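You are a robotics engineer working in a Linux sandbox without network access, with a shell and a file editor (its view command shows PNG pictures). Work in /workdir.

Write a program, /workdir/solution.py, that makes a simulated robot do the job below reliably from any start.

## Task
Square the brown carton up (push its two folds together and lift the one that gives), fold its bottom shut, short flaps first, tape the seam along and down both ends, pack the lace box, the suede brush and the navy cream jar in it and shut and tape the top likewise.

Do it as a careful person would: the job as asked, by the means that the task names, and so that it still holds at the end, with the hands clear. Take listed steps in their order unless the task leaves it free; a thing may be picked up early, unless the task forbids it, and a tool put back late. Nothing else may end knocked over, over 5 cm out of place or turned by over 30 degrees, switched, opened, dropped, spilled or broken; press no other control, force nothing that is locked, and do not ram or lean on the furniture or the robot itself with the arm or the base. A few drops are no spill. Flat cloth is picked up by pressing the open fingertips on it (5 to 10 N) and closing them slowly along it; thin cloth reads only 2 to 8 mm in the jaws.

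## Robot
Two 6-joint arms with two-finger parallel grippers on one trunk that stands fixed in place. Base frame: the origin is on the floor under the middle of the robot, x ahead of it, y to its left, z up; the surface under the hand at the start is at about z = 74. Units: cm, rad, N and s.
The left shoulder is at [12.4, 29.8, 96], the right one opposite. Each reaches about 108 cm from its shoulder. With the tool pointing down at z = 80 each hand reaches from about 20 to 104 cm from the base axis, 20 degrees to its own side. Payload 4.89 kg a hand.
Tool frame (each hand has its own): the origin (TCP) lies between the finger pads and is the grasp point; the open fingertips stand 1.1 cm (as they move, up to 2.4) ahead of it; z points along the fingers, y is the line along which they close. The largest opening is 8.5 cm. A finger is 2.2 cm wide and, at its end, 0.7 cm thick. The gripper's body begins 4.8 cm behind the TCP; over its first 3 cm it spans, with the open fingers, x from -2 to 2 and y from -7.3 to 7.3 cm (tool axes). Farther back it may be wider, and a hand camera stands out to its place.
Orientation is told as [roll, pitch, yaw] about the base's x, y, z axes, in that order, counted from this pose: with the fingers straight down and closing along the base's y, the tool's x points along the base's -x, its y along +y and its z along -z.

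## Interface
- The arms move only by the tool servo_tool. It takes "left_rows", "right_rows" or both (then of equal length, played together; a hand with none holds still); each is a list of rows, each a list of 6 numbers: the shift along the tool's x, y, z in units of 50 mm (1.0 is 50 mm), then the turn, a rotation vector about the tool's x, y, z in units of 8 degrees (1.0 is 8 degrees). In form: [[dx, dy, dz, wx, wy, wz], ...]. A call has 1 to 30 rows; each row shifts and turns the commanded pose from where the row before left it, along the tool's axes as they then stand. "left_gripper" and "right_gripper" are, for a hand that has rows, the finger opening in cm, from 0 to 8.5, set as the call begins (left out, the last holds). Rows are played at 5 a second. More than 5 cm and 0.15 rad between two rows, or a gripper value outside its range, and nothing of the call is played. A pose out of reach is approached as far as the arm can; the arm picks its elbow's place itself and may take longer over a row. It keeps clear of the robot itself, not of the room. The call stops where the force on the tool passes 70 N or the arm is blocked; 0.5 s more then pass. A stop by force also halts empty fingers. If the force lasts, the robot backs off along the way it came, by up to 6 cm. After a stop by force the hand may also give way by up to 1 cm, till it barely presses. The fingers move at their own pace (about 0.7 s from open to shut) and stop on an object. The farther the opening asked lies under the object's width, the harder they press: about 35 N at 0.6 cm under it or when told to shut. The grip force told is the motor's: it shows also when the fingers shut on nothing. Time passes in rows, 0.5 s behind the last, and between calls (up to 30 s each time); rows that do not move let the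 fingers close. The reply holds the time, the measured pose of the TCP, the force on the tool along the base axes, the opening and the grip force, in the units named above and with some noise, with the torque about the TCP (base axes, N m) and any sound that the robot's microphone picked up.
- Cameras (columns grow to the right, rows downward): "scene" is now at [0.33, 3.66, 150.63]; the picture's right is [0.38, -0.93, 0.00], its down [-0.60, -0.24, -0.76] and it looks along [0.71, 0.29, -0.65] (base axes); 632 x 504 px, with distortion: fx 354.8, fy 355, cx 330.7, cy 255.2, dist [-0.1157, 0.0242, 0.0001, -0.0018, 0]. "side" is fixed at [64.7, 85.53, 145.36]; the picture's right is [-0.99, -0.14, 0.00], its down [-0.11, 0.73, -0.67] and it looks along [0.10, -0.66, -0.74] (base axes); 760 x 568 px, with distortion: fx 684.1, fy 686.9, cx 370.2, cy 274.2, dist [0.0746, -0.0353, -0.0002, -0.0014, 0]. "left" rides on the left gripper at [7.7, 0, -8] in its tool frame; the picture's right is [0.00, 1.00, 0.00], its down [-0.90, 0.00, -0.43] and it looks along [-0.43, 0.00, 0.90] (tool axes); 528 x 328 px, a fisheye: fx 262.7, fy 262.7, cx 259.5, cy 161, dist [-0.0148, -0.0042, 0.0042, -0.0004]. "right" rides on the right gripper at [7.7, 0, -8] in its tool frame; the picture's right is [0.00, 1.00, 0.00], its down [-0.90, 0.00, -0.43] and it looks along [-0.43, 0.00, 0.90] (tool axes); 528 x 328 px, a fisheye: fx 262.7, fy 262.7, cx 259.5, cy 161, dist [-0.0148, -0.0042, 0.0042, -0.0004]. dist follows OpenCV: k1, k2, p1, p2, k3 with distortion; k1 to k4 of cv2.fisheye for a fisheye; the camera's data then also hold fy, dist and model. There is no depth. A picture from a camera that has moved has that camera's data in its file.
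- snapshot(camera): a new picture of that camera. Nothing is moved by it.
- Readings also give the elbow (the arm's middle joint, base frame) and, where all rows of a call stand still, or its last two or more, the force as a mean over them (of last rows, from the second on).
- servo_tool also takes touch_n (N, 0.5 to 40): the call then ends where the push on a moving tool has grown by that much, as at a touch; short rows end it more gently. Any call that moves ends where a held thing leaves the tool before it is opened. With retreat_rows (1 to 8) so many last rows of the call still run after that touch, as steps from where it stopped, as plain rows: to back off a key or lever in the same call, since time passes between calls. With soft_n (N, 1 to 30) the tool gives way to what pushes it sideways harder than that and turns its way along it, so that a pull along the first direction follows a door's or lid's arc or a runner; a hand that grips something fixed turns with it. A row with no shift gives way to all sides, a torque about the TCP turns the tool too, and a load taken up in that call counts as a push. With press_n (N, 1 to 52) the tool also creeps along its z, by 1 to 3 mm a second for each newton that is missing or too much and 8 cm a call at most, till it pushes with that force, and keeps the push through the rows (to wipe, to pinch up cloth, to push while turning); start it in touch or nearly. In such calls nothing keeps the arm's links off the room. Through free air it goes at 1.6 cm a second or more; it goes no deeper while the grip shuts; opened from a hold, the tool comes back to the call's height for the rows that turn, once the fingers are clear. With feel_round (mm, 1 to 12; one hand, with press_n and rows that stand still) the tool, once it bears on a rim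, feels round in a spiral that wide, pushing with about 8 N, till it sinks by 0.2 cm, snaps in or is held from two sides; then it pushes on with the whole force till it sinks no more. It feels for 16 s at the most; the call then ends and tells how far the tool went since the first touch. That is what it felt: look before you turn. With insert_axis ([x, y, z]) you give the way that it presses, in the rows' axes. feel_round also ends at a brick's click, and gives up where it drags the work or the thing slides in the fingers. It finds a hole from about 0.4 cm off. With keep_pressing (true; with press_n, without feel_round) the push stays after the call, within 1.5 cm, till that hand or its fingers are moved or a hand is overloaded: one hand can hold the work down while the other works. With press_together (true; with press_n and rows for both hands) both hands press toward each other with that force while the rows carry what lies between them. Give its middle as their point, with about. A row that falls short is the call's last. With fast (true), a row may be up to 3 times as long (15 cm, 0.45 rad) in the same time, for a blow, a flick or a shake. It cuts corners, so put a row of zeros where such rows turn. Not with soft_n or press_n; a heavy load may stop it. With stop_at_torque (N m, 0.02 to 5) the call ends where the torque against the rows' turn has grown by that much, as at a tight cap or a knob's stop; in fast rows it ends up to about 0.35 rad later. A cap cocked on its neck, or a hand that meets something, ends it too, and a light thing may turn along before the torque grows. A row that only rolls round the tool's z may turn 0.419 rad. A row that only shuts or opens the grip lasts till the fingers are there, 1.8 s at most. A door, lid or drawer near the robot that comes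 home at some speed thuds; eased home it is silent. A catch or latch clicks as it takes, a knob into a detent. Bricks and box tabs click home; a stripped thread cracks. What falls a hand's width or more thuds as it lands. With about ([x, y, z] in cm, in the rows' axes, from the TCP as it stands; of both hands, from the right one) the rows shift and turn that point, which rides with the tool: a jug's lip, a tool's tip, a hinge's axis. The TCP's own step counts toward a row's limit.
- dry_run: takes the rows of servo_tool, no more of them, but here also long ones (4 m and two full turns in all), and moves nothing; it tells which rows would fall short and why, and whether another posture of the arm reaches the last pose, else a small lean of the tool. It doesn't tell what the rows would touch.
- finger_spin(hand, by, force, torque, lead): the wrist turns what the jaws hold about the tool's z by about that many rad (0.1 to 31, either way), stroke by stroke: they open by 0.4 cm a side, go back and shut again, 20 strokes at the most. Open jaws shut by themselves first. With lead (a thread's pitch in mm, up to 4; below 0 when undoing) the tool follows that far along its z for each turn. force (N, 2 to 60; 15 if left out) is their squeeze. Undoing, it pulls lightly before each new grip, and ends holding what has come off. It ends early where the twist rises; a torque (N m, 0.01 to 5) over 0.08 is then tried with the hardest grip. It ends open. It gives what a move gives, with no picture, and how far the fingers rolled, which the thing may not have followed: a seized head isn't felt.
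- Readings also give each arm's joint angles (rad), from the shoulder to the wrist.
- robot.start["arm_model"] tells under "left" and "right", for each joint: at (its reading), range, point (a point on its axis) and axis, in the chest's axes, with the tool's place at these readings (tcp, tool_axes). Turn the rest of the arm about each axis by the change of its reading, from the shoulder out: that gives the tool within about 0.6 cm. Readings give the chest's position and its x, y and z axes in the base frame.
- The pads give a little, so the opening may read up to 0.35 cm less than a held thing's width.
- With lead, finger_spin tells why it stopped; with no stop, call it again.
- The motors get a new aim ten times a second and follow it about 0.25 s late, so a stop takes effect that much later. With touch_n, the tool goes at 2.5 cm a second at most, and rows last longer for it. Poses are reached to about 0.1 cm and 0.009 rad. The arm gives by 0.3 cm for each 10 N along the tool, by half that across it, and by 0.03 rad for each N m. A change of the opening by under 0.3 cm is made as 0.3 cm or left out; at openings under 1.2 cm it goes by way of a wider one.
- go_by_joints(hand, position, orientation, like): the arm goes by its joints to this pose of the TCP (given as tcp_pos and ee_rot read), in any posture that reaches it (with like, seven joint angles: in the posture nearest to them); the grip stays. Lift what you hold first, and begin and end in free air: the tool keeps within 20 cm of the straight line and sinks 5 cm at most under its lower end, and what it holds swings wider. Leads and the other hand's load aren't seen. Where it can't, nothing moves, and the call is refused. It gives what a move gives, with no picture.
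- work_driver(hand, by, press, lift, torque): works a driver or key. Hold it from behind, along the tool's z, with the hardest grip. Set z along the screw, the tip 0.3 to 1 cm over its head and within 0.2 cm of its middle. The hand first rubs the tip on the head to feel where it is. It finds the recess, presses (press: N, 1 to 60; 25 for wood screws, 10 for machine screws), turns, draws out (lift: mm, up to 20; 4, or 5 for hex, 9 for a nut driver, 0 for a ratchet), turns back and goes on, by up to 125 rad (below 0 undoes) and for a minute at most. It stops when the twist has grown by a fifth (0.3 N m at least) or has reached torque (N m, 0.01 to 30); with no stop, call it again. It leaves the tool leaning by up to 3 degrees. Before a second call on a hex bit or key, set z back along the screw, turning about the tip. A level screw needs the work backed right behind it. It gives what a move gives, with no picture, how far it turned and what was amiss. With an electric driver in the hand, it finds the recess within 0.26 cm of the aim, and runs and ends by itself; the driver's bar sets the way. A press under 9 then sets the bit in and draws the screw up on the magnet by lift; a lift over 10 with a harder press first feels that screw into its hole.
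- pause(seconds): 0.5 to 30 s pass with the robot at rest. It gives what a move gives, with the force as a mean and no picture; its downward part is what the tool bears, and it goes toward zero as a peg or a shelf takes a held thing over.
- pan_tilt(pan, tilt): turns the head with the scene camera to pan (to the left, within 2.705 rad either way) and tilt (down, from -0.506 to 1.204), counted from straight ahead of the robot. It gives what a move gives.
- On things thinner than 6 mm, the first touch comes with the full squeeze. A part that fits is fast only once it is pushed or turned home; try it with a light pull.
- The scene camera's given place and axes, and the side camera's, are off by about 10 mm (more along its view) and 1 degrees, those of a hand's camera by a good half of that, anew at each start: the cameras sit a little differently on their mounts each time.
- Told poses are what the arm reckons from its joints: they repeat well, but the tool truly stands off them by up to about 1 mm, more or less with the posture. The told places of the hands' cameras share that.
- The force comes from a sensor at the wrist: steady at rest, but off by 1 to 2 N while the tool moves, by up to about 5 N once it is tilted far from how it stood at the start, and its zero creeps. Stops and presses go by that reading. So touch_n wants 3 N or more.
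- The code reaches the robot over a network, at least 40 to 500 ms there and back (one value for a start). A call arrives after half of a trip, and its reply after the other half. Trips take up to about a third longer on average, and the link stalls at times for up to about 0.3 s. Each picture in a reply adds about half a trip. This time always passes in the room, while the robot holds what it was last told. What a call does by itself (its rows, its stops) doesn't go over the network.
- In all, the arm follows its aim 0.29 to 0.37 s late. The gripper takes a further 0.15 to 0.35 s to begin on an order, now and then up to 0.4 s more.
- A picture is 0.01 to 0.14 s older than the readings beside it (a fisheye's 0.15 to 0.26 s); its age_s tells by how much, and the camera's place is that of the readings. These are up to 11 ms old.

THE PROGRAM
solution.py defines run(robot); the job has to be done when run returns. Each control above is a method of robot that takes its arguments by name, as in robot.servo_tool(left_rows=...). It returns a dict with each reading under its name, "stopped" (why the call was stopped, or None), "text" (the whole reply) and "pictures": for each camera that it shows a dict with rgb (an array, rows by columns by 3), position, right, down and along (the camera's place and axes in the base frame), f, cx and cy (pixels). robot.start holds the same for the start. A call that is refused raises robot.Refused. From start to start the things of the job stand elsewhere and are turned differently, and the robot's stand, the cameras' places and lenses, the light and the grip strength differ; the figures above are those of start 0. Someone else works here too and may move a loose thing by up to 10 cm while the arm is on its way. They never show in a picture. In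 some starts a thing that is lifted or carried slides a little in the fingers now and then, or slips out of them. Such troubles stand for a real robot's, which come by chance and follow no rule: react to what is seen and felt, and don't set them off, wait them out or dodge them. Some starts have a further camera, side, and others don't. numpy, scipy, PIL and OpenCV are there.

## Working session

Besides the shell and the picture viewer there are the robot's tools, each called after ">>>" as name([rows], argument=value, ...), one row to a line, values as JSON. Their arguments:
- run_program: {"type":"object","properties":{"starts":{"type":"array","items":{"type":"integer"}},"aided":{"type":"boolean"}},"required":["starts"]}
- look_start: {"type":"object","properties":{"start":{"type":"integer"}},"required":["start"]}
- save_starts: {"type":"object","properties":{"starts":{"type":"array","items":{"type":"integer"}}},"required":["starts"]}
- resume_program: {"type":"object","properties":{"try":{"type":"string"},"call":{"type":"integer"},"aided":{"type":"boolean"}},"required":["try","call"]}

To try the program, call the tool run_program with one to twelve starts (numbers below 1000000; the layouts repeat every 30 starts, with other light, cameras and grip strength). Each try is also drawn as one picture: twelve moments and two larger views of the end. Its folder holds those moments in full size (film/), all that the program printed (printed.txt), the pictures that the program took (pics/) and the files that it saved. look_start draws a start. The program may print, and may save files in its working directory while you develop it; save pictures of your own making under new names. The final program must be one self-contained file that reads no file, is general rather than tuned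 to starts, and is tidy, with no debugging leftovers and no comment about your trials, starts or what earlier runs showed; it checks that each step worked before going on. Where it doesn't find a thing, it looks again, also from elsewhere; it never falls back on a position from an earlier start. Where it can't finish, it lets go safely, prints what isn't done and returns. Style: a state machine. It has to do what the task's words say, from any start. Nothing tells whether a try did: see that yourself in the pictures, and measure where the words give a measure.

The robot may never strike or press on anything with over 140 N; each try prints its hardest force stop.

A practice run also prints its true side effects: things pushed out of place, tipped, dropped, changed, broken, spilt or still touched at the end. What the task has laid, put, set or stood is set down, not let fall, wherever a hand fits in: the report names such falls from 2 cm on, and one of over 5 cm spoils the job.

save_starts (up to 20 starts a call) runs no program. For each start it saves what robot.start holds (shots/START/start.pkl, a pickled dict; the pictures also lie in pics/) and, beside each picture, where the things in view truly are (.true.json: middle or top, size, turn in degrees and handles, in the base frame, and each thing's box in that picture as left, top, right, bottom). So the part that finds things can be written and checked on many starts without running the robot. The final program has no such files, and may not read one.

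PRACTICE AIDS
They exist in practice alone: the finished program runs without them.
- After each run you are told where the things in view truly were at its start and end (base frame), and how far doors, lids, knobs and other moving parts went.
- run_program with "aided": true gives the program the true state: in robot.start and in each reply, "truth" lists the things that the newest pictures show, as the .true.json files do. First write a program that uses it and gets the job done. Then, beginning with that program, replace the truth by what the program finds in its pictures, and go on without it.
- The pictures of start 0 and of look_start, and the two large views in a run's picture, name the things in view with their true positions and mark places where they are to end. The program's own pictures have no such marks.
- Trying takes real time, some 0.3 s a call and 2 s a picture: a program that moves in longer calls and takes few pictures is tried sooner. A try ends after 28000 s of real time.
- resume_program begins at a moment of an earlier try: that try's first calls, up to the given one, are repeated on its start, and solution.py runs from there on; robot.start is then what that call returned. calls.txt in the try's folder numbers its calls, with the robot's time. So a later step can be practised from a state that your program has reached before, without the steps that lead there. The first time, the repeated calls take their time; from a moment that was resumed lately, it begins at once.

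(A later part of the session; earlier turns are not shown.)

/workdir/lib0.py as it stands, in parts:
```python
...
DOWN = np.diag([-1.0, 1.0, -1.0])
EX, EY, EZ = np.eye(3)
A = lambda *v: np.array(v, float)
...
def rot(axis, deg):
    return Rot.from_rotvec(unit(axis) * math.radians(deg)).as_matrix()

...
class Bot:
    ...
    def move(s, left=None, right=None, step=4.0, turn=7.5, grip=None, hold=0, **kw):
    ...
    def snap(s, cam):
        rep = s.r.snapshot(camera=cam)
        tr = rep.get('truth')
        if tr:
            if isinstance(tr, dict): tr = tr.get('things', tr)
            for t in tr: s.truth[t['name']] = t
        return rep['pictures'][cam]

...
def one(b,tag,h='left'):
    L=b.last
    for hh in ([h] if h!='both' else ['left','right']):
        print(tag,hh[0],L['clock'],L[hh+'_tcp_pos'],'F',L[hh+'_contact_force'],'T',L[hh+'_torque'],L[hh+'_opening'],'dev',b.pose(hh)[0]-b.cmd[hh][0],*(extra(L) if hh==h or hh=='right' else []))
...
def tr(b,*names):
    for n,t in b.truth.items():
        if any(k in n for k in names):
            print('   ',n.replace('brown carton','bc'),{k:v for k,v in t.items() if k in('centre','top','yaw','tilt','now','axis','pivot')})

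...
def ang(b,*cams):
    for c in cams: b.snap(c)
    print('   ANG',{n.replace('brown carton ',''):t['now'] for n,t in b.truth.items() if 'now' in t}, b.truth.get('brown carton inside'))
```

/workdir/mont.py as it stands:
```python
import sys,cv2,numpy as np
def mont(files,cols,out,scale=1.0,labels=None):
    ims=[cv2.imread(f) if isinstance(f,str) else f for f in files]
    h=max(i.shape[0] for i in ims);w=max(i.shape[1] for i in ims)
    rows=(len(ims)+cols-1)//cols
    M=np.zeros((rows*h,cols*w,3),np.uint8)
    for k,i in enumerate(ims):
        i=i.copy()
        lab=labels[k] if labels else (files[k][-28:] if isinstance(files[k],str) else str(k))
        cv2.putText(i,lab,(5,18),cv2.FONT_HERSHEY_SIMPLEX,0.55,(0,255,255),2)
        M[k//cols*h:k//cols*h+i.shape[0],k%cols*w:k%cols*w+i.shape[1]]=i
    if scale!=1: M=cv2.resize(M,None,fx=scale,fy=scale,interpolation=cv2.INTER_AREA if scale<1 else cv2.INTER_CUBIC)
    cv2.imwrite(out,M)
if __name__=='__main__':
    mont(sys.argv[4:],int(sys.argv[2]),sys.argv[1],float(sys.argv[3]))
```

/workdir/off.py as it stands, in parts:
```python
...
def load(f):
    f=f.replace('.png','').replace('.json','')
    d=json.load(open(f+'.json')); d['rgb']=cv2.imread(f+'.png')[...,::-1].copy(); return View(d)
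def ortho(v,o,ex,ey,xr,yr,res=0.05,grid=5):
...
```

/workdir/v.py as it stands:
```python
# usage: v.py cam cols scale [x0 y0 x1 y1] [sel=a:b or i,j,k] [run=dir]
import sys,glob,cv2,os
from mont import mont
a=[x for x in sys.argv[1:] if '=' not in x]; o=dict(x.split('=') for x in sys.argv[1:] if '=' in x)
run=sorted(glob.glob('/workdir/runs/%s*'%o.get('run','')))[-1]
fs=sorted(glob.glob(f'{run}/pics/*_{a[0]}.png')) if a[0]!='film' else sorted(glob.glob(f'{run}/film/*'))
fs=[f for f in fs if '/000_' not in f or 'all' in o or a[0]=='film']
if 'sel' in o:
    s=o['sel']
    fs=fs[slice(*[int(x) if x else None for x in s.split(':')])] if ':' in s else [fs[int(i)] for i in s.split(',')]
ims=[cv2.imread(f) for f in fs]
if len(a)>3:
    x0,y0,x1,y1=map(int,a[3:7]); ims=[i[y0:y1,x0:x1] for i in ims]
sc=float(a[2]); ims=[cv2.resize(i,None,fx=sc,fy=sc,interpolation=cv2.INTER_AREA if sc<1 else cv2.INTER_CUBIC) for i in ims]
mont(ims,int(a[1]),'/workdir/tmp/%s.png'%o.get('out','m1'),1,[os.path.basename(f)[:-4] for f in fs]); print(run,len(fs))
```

```bash
cd /workdir; python3 v.py left 3 0.8; cat > lg.sh <<'E'
cut -c1-${1:-260} $(ls -d /workdir/runs/* | tail -1)/log.txt | sed -E "s/'[a-z]+ (bottom|top) flap': -?0.[0-9],? ?//g; s/stopped in row/STOP/; s/: the force on the tool changed.*/ touch/; s/'name': 'brown carton inside', //; s/'size': \[22.8, 15.8\], //"
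E
sh lg.sh 400
```

```text
/workdir/runs/010_start3 9
45 l 128.2 [70.84, 35.91, 83.34] F [-3.1, 0.9, -1.0] T [0.03, -0.07, 0.65] 0.0 dev [-0.11  0.27 -0.01]
   ANG {'back wall': 88.2, 'left wall': 91.8, 'left bottom flap': 41.7, 'right wall': 91.8, } {'top': [78.4, 27.0, 82.8], 'yaw': -87.0}
0 l 134.5 [69.72, 41.23, 83.36] F [-1.8, -4.5, -0.4] T [0.08, -0.09, 0.62] 0.0 dev [-0.06  0.11  0.01]
   ANG {'back wall': 87.8, 'left wall': 92.2, 'left bottom flap': 20.4, 'right wall': 92.2, } {'top': [78.4, 27.0, 82.8], 'yaw': -87.0}
90 l 141.0 [74.89, 33.56, 83.37] F [-5.8, -2.3, 0.0] T [0.03, -0.07, 0.58] 0.0 dev [-0.16  0.1   0.02]
   ANG {'back wall': 88.0, 'left wall': 92.0, 'left bottom flap': 87.4, 'right wall': 92.0, } {'top': [78.5, 27.0, 82.8], 'yaw': -87.0}
0 l 148.4 [69.7, 41.19, 83.35] F [-1.9, -4.6, -0.6] T [0.07, -0.13, 0.64] 0.0 dev [-0.08  0.07  0.  ]
   ANG {'back wall': 87.8, 'left wall': 92.2, 'left bottom flap': 47.4, 'right wall': 92.2, } {'top': [78.5, 27.0, 82.8], 'yaw': -87.0}
120 l 156.2 [77.97, 33.8, 83.39] F [-6.3, -7.4, -1.6] T [0.07, -0.22, 0.54] 0.0 dev [-0.17 -0.18  0.04]
   ANG {'back wall': 87.7, 'left wall': 92.3, 'left bottom flap': 109.2, 'right wall': 92.3, } {'top': [79.0, 27.0, 82.8], 'yaw': -90.0}
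0 l 164.6 [69.72, 41.19, 83.35] F [-2.4, -4.4, -0.5] T [0.08, -0.11, 0.6] 0.0 dev [-0.06  0.07  0.  ]
   ANG {'back wall': 87.8, 'left wall': 92.2, 'left bottom flap': 101.5, 'right wall': 92.2, } {'top': [79.0, 27.0, 82.8], 'yaw': -90.0}
145 l 174.5 [80.15, 35.49, 83.4] F [-4.3, -7.2, -0.8] T [0.1, -0.2, 0.52] 0.0 dev [-0.09 -0.07  0.05]
   ANG {'back wall': 87.6, 'left wall': 92.4, 'left bottom flap': 132.5, 'right wall': 92.4, } {'top': [79.4, 27.1, 82.8], 'yaw': -92.0}
0 l 185.0 [69.7, 41.17, 83.38] F [-1.8, -4.3, -0.7] T [0.07, -0.14, 0.57] 0.0 dev [-0.08  0.05  0.03]
   ANG {'back wall': 87.8, 'left wall': 92.2, 'left bottom flap': 74.8, 'right wall': 92.2, } {'top': [79.3, 27.1, 82.8], 'yaw': -92.0}
   ANG {'back wall': 87.8, 'left wall': 92.2, 'left bottom flap': 74.8, 'right wall': 92.2, } {'top': [79.3, 27.1, 82.8], 'yaw': -92.0}
   ANG {'back wall': 91.4, 'left wall': 88.6, 'left bottom flap': 74.8, 'right wall': 88.6, } {'top': [79.3, 27.1, 82.8], 'yaw': -92.0}
   ANG {'back wall': 91.4, 'left wall': 88.6, 'left bottom flap': 74.8, 'right wall': 88.6, } {'top': [79.3, 27.1, 82.8], 'yaw': -92.0}
```

View /workdir/tmp/m1.png

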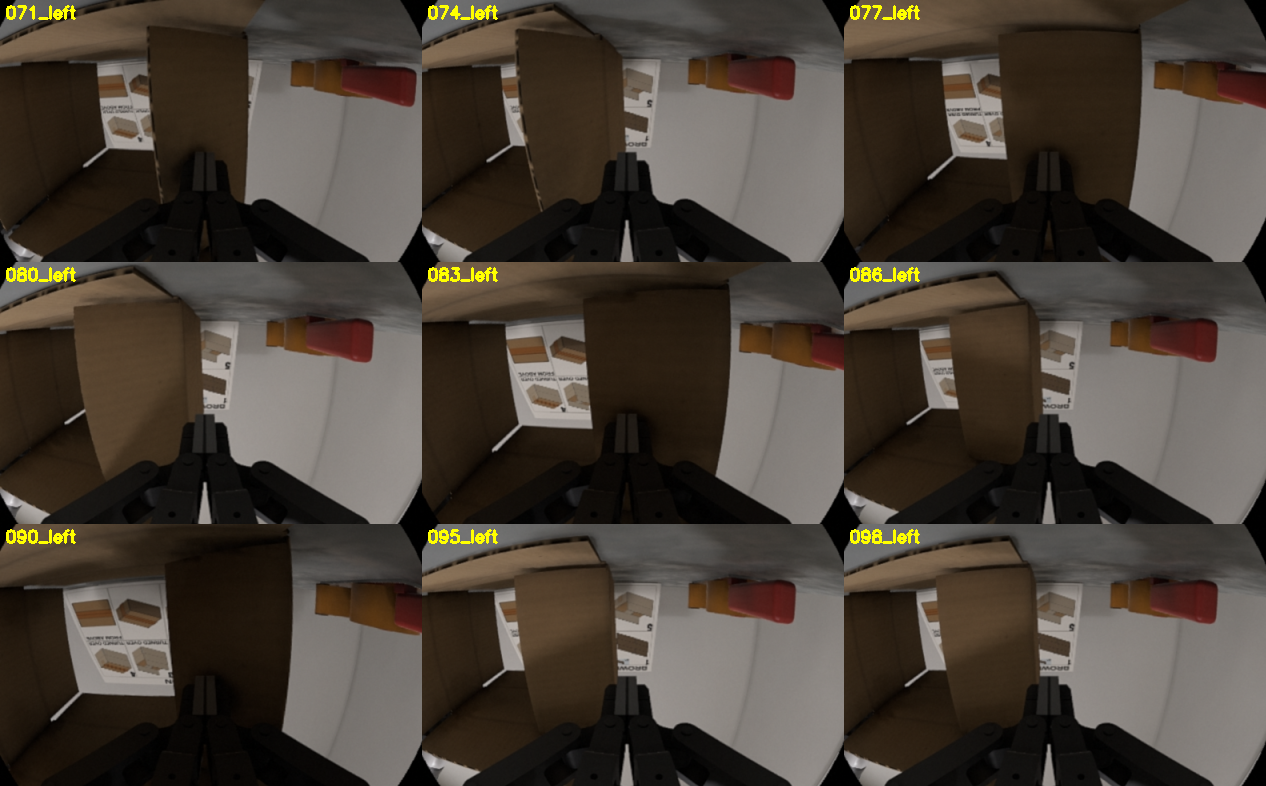

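```bash
cd /workdir
python3 - <<'E'
exec(open('off.py').read())
ims=[]
for i in range(30):
    v=load(f'shots/{i}/pics/000_scene'); v2=load(f'shots/{i}/pics/000_side')
    a=ortho(v,A(0,0,75.5),-EY,EX,(-85,15),(48,112),0.3,10); b=ortho(v2,A(0,0,75.5),-EY,EX,(-85,15),(48,112),0.3,10)
    m=(ortho(v2,A(0,0,75.5),-EY,EX,(-85,15),(48,112),0.3,0).sum(2)>0)
    a[m]=b[m]; ims.append(a)
mont(ims,5,'tmp/m1.png')
E
```

```text
(no output)
```

View /workdir/tmp/m1.png

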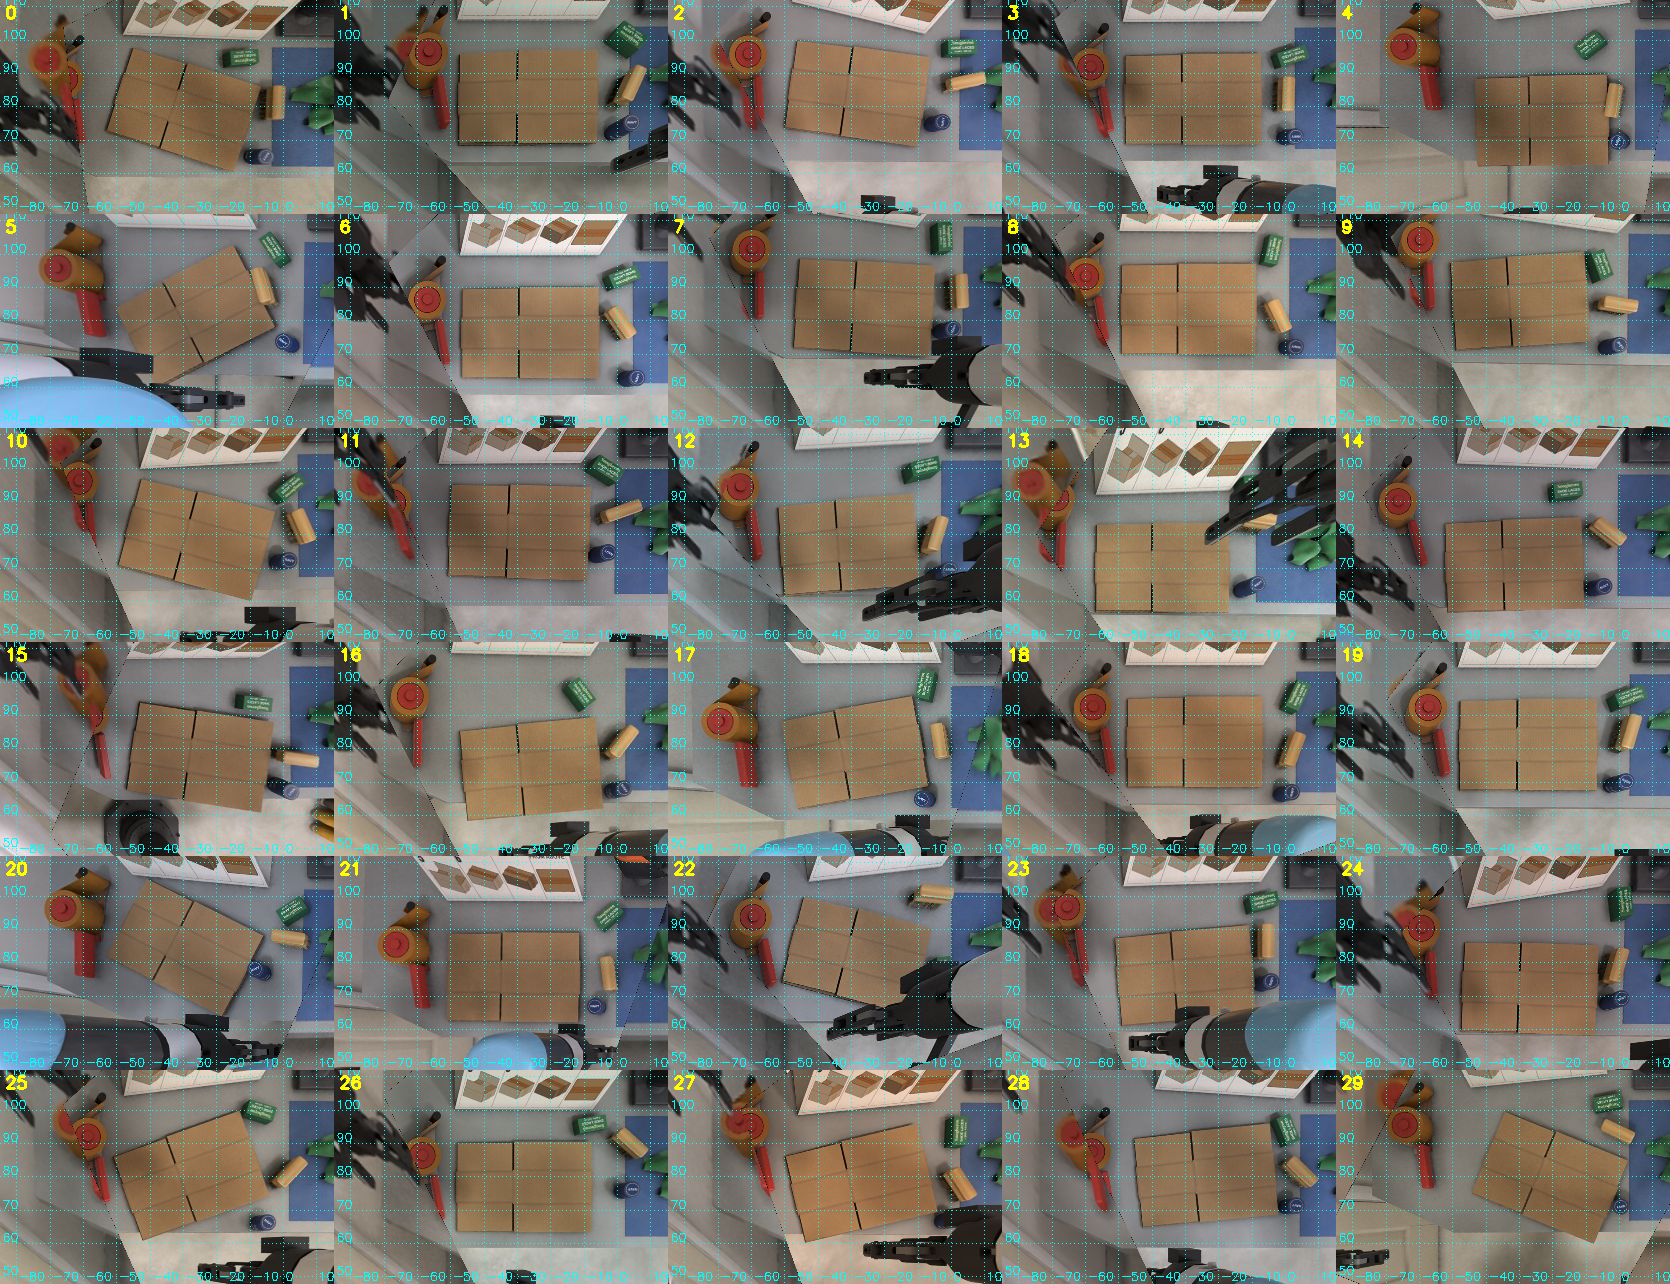

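```bash
cd /workdir
cat > st.py <<'E'
TZ=74.0
def ahead(o): return float(np.interp(o,[0,3,6,8.5],[2.4,2.35,1.9,1.1]))
SIDE={'left':1,'right':-1}
def edge_hand(h,point,tilt,pitch=0,o=6.0,G=np.eye(3),corner=-1):
    """Fingers side by side along x, camera outward; the tips' inner (-1) or outer (+1) edge is at point."""
    s=SIDE[h]
    R=G@rot(EY,pitch)@rot(EX,-s*tilt)@rot(EZ,-s*90)@DOWN
    return (np.asarray(point)-R@A(corner*1.1,0,ahead(o)),R)
def drag(b,c0,yaw0,c1):
    pts={'left':A(-3,12,0),'right':A(-8,-12,0)}
    R={'left':rot(EY,-10)@DOWN,'right':rot(EZ,40)@rot(EY,-25)@DOWN}
    def at(c,yaw,dz):
        G=rot(EZ,yaw)
        return {h:(A(*c,TZ+1.2+dz)+G@pts[h]-R[h]@A(0.5,0,2.4),G@R[h]) for h in pts}
    b.move(**{h:[at(c0,yaw0,12)[h],at(c0,yaw0,1.5)[h]] for h in pts},grip={'left':0,'right':0})
    b.move(**at(c0,yaw0,-0.3),step=0.6,hold=2); one(b,'press','both')
    b.move(**at(c1,0,-0.3),step=1.2,turn=3,hold=2); one(b,'dragged','both')
    b.move(**at(c1,0,10))
def square(b,c,shift):
    X=c[0]; yA=c[1]+20.5; yB=c[1]-20.5; t=12
    def jaw(p,roll,pit):
        R=rot(EX,roll)@rot(EY,-pit)@DOWN
        return (np.asarray(p)-R@A(0,-4.25,1.1),R)
    b.move(left=[edge_hand('left',A(X,yA+0.6,z),0) for z in (88,78)],right=[jaw(A(X,yB-0.8,z),t,0) for z in (88,78)],grip={'left':6,'right':8.5})
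    b.move(left=edge_hand('left',A(X,yA+0.6,74.25),0),right=jaw(A(X,yB-0.8,74.4),t,0),step=1)
    b.move(left=edge_hand('left',A(X,yA-0.1,74.25),0),right=jaw(A(X,yB+0.4,74.4),t,0),step=0.5,hold=2); one(b,'push','both')
    def corner(th,P,pre,roll,pit):
        # both fingertips touch their walls
        a=math.radians(th); e=A(0,-math.cos(a),math.sin(a)); n=A(0,-math.sin(a),-math.cos(a))
        R=rot(EX,roll)@rot(EY,-pit)@DOWN
        B=P+17*e+0.35*n
        low=R@A(1.1*np.sign(pit),-4.25,1.1); up=R@A(1.1*np.sign(pit),4.25,1.1)
        M=np.array([n,EZ,EX]); rhs=A(n@(B-low),P[2]+17*e[2]+0.35-up[2],P[0]-low[0])
        return (np.linalg.solve(M,rhs)-e*pre,R)
    def phase1(th):
        k=min(1,th/80); sh=shift*k; a=math.radians(th)
        P=A(X,yA-24-sh,74.3); e=A(0,-math.cos(a),math.sin(a)); n=A(0,-math.sin(a),-math.cos(a))
        return edge_hand('left',A(X,yA-0.1-sh,74.25+0.9*k),22*k),jaw(P+(16.6-min(th,40)/40*0.3)*e+0.1*EZ,t+k*33,0)
    for ths in ((5,10,15,20),(25,30,35,40),(45,50,55,60)):
        b.move(left=[phase1(th)[0] for th in ths],right=[phase1(th)[1] for th in ths],step=1.5,hold=2); one(b,ths[-1],'both'); ang(b,'side')
    P=A(X,yA-24-shift,74.3)
    b.move(left=phase1(80)[0],right=corner(82,P,0.2,47,10),step=1,hold=2); one(b,82,'both'); ang(b,'side')
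    b.move(right=corner(88,P,0.4,46,12),step=1,hold=2); one(b,88,'both')
    p,R=b.cmd['left']; b.move(left=[(p+A(0,2.5,2.5),R),(p+A(-6,12,24),R)]); one(b,'away','right')
    def over(th,pre): return corner(th,P,pre,(180-th)/2,min(30,12+(th-88)*0.5))
    b.move(right=[over(th,0.4) for th in range(92,158,5)],step=1.5,hold=2); one(b,157,'right'); ang(b,'side')
    b.move(right=[over(th,0.3) for th in range(152,91,-5)],step=1.5,hold=2); one(b,92,'right')
    p,R=b.cmd['right']; b.move(right=[(p+A(0,-2,1.5),R),(p+A(0,-8,6),R)],step=1.5); ang(b,'side')
def turn(b,c0,c1,off,p0=-70):
    """Two hands press the end walls and tip the near face up. c0, c1: body centre before and after."""
    def at(c,a,gap):
        G=rot(EY,a)
        return {h:edge_hand(h,c+G@(off+A(0,SIDE[h]*(12.3+gap),0)),30,p0,6,G) for h in SIDE}
    up=A(0,0,14)
    b.move(**{h:[at(c0+up,0,3)[h],at(c0,0,2.5)[h]] for h in SIDE},grip={'left':6,'right':6})
    b.move(**at(c0,0,-0.35),step=0.7,hold=2); one(b,'squeeze','both')
    path=[]
    for a in range(0,91,6):
        r=math.radians(a); c=c0+(c1-c0)*a/90
        h0,h1=c0[2]-TZ,c1[2]-TZ
        c[2]=TZ+1.5+h0*math.cos(r)+h1*math.sin(r)
        path.append(at(c,a,-0.35))
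    b.move(**{h:[p[h] for p in path] for h in SIDE},step=2.5,hold=2); one(b,'turned','both'); b.snap('side')
    b.move(**at(c1,90,-0.35),step=0.5,hold=2); one(b,'down','both')
    b.move(**{h:[at(c1,90,3)[h]] for h in SIDE},step=1)
E
cat > e4.py <<'E'
def run(robot):
    b = Bot(robot)
    drag(b,(82.3,27.5),0,(71,29)); ang(b,'side')
    square(b,(71,29),10)
    c0=A(71,27.5,82.8); c1=A(74.5,27.5,87.6)
    turn(b,c0,c1,A(0,0,1.5)); b.snap('side'); b.snap('scene'); tr(b,'carton')
E
cat lib0.py kin.py cam.py st.py e4.py > solution.py
```

```text
(no output)
```

>>> run_program(starts=[3], aided=true)

```text
start 3: the program ran to its end; ended at 69 s after 31 calls; force stops 0; side effects: none; picture: runs/011_start3/film.png
truly, at the start (base frame, cm): brown carton middle [82.3, 36.0, 74.2], turned -90.0 degrees; lace box middle [94.8, -1.2, 75.4], turned 107.0 degrees; brown carton inside top [77.9, 36.0, 82.8], turned -90.0 degrees; suede brush middle [83.3, 1.3, 76.0], turned -2.0 degrees; navy cream jar middle [70.8, -0.4, 76.1], turned 89.0 degrees; brown carton left bottom flap middle [73.3, 39.5, 74.9], turned to 0.0 degrees (shut 90.0, open 0.0); brown carton front bottom flap middle [72.9, 36.0, 74.2], turned to 0.0 degrees (shut 90.0, open 0.0); brown carton left wall middle [82.3, 39.5, 74.9], turned to 2.0 degrees (shut 90.0, open 0.0); brown carton back bottom flap middle [72.9, 19.0, 75.2], turned to 0.0 degrees (shut 90.0, open 0.0); brown carton right bottom flap middle [73.3, 15.5, 74.5], turned to -0.0 degrees (shut 90.0, open 0.0); red tape gun middle [87.2, 57.4, 76.9], turned 10.0 degrees; brown carton left top flap middle [91.3, 39.5, 74.9], turned to 0.0 degrees (shut 90.0, open 0.0); brown carton back wall middle [82.3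, 19.0, 75.2], turned to 178.0 degrees (shut 90.0, open 0.0)
truly, at the end (base frame, cm): lace box middle [94.8, -1.2, 75.4], turned 107.0 degrees; brown carton inside top [67.6, 55.2, 83.0], turned -94.0 degrees; suede brush middle [83.3, 1.3, 76.0], turned -2.0 degrees; navy cream jar middle [70.8, -0.4, 76.1], turned 89.0 degrees; brown carton back top flap middle [80.1, 37.3, 75.1], turned to 0.3 degrees (shut 90.0, open 0.0); brown carton back wall middle [70.8, 38.0, 75.1], turned to 178.0 degrees (shut 90.0, open 0.0); brown carton front top flap middle [81.4, 54.3, 74.4], turned to 0.3 degrees (shut 90.0, open 0.0); brown carton right top flap middle [79.5, 33.8, 74.3], turned to 0.0 degrees (shut 90.0, open 0.0); brown carton right wall middle [70.5, 34.5, 74.3], turned to 2.0 degrees (shut 90.0, open 0.0); brown carton left top flap middle [81.3, 57.8, 75.1], turned to 0.0 degrees (shut 90.0, open 0.0); brown carton left wall middle [72.3, 58.5, 75.1], turned to 2.0 degrees (shut 90.0, open 0.0); brown carton back bottom flap middle [61.4, 38.7, 75.0], turned to 0.7 degrees (shut 90.0, open 0.0); brown carton front bottom flap middle [62.7, 55.7, 74.4], turned to 0.2 degrees (shut 90.0, open 0.0); brown carton right bottom flap middle [61.5, 35.2, 74.3], turned to -0.3 degrees (shut 90.0, open 0.0); brown carton left bottom flap middle [63.4, 59.2, 75.1], turned to 0.2 degrees (shut 90.0, open 0.0); red tape gun middle [87.9, 67.6, 76.9], turned -24.0 degrees
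truly, parts that move: brown carton left bottom flap turns from 90 (shut) to 0 (open) degrees: 0 at the start, 0 to 0.3 on the way, 0.2 at the end; brown carton front bottom flap turns from 90 (shut) to 0 (open) degrees: 0 at the start, 0 to 0.2 on the way, 0.2 at the end; brown carton left wall turns from 90 (shut) to 0 (open) degrees: 2 at the start, 2 to 2 on the way, 2 at the end; brown carton back bottom flap turns from 90 (shut) to 0 (open) degrees: 0 at the start, 0 to 0.8 on the way, 0.7 at the end; brown carton right bottom flap turns from 90 (shut) to 0 (open) degrees: -0 at the start, -0.4 to -0 on the way, -0.3 at the end; brown carton left top flap turns from 90 (shut) to 0 (open) degrees: 0 at the start, 0 to 0 on the way, 0 at the end; brown carton back wall turns from 90 (shut) to 0 (open) degrees: 178 at the start, 178 to 178 on the way, 178 at the end; brown carton front top flap turns from 90 (shut) to 0 (open) degrees: 0 at the start, 0 to 0.3 on the way, 0.3 at the end
```

```bash
cd /workdir; python3 v.py side 5 0.55 100 0 700 560; sh lg.sh 300 | grep -v "bc .* flap"
```

```text
/workdir/runs/011_start3 9
press l 5.4 [79.37, 39.58, 77.61] F [0.1, 0.3, 5.1] T [0.02, 0.14, 0.01] 0.0 dev [-0.01  0.08  0.26]
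press r 5.4 [73.89, 15.15, 77.82] F [-2.8, -1.0, 8.8] T [0.11, -0.15, -0.05] 0.0 dev [0.02 0.01 0.53]
dragged l 8.9 [68.21, 40.97, 77.66] F [1.7, -1.5, 4.4] T [0.04, 0.0, 0.0] 0.0 dev [ 0.13 -0.03  0.31]
dragged r 8.9 [62.68, 16.57, 77.8] F [1.9, -0.8, 8.8] T [0.07, -0.27, -0.11] 0.0 dev [ 0.11 -0.07  0.51]
   ANG {'left wall': 2.0, 'back wall': 178.0, } {'top': [66.8, 37.4, 82.9], 'ya
push l 20.2 [70.98, 50.67, 76.09] F [-0.3, 4.3, 0.5] T [0.01, 0.01, 0.01] 6.12 dev [-0.02  0.17 -0.06]
push r 20.2 [70.99, 12.56, 76.33] F [0.0, -4.5, -0.4] T [0.1, 0.0, -0.01] 8.53 dev [-0.01 -0.27 -0.03]
20 l 23.3 [71.04, 48.63, 76.13] F [-0.4, 14.1, -3.0] T [0.07, -0.03, -0.07] 6.05 dev [ 0.04  0.45 -0.13]
20 r 23.3 [71.12, 10.64, 82.59] F [0.2, -14.1, 0.0] T [-0.1, 0.03, -0.01] 8.57 dev [ 0.12 -0.51  0.06]
   ANG {'left wall': 2.0, 'back wall': 178.0, } {'top': [66.7, 36.7, 84.6], 'ya
40 l 26.2 [71.05, 45.89, 76.39] F [-0.1, 1.1, -0.8] T [-0.18, 0.01, -0.02] 6.05 dev [0.05 0.05 0.03]
40 r 26.2 [71.01, 11.14, 87.91] F [0.4, -1.8, -2.0] T [0.32, 0.07, 0.01] 8.53 dev [ 0.01 -0.08  0.04]
   ANG {'left wall': 2.0, 'back wall': 178.0, } {'top': [66.7, 36.0, 86.4], 'ya
60 l 30.1 [71.13, 43.8, 76.87] F [-0.4, 9.4, 7.1] T [-0.09, 0.02, -0.02] 6.08 dev [0.13 0.31 0.44]
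60 r 30.1 [71.03, 12.28, 92.16] F [-0.2, -8.9, 0.2] T [0.29, 0.03, 0.0] 8.68 dev [ 0.03 -0.32  0.22]
   ANG {'left wall': 2.0, 'back wall': 178.0, } {'top': [66.7, 36.4, 87.1], 'ya
82 l 33.3 [71.15, 41.44, 76.87] F [-0.2, 8.8, 6.6] T [-0.13, -0.07, 0.01] 6.8 dev [0.15 0.31 0.37]
82 r 33.3 [71.91, 15.06, 89.29] F [-1.5, -14.3, 0.6] T [0.15, 0.07, 0.12] 8.68 dev [ 0.02 -0.54  0.24]
   ANG {'left wall': 2.0, 'back wall': 178.0, } {'top': [67.0, 39.8, 86.3], 'ya
88 l 35.8 [71.12, 41.57, 76.94] F [-1.1, 12.0, 7.9] T [-0.06, 0.01, -0.14] 6.84 dev [0.12 0.44 0.44]
88 r 35.8 [71.87, 16.1, 89.34] F [-1.0, -18.5, 1.4] T [0.09, 0.05, 0.19] 8.68 dev [ 0.02 -0.69  0.25]
away r 37.4 [71.82, 16.74, 89.09] F [-1.1, -1.7, -1.9] T [0.36, -0.08, -0.1] 8.53 dev [-0.03 -0.05  0.  ] STOP 3 (left hand): the held thing left the tool; the commanded pose is now the measured one
157 r 41.8 [71.37, 30.55, 81.74] F [-3.2, -0.8, 0.3] T [0.08, -0.25, -0.12] 8.53 dev [-0.03 -0.03 -0.02]
   ANG {'left wall': 2.0, 'back wall': 178.0, } {'top': [67.5, 56.7, 84.5], 'y
92 r 46.5 [71.79, 17.68, 89.37] F [-1.4, -1.4, -1.2] T [0.29, -0.09, -0.13] 8.53 dev [-0.01  0.01  0.02]
   ANG {'left wall': 2.0, 'back wall': 178.0, } {'top': [67.6, 55.2, 83.0], 'ya
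squeeze l 57.9 [70.06, 41.39, 84.7] F [-2.0, -2.2, -1.6] T [-0.01, -0.24, 0.36] 5.98 dev [0.09 0.04 0.03]
squeeze r 57.9 [69.92, 13.58, 84.67] F [-6.3, -0.5, 1.2] T [0.07, 0.0, -0.47] 6.05 dev [-0.05 -0.07 -0.  ]
turned l 62.5 [76.41, 41.35, 90.13] F [-1.2, 1.0, -1.9] T [-0.19, -0.05, 0.12] 5.98 dev [ 0.04 -0.    0.  ]
turned r 62.5 [76.35, 13.54, 90.11] F [1.6, -1.9, -1.9] T [0.33, 0.29, 0.05] 6.05 dev [-0.02 -0.11 -0.02]
down l 65.3 [76.41, 41.37, 88.59] F [-1.2, 1.6, -1.9] T [-0.25, -0.04, 0.15] 5.98 dev [ 0.04  0.02 -0.04]
down r 65.3 [76.34, 13.57, 88.63] F [1.9, -2.1, -1.8] T [0.35, 0.32, 0.08] 6.05 dev [-0.03 -0.08  0.  ]
    bc {'centre': [72.1, 55.1, 76.0], 'yaw': -94.0, 'tilt': 9}
    bc inside {'top': [67.6, 55.2, 83.0], 'yaw': -94.0}
    bc left wall {'centre': [72.3, 58.5, 75.1], 'axis': [-1.0, 0.08, 0.0], 'pivot': [71.7, 50.0, 75.1], 'now': 2.0}
    bc back wall {'centre': [70.8, 38.0, 75.1], 'axis': [-1.0, 0.08, 0.0], 'pivot': [69.9, 26.1, 74.7], 'now': 178.0}
```

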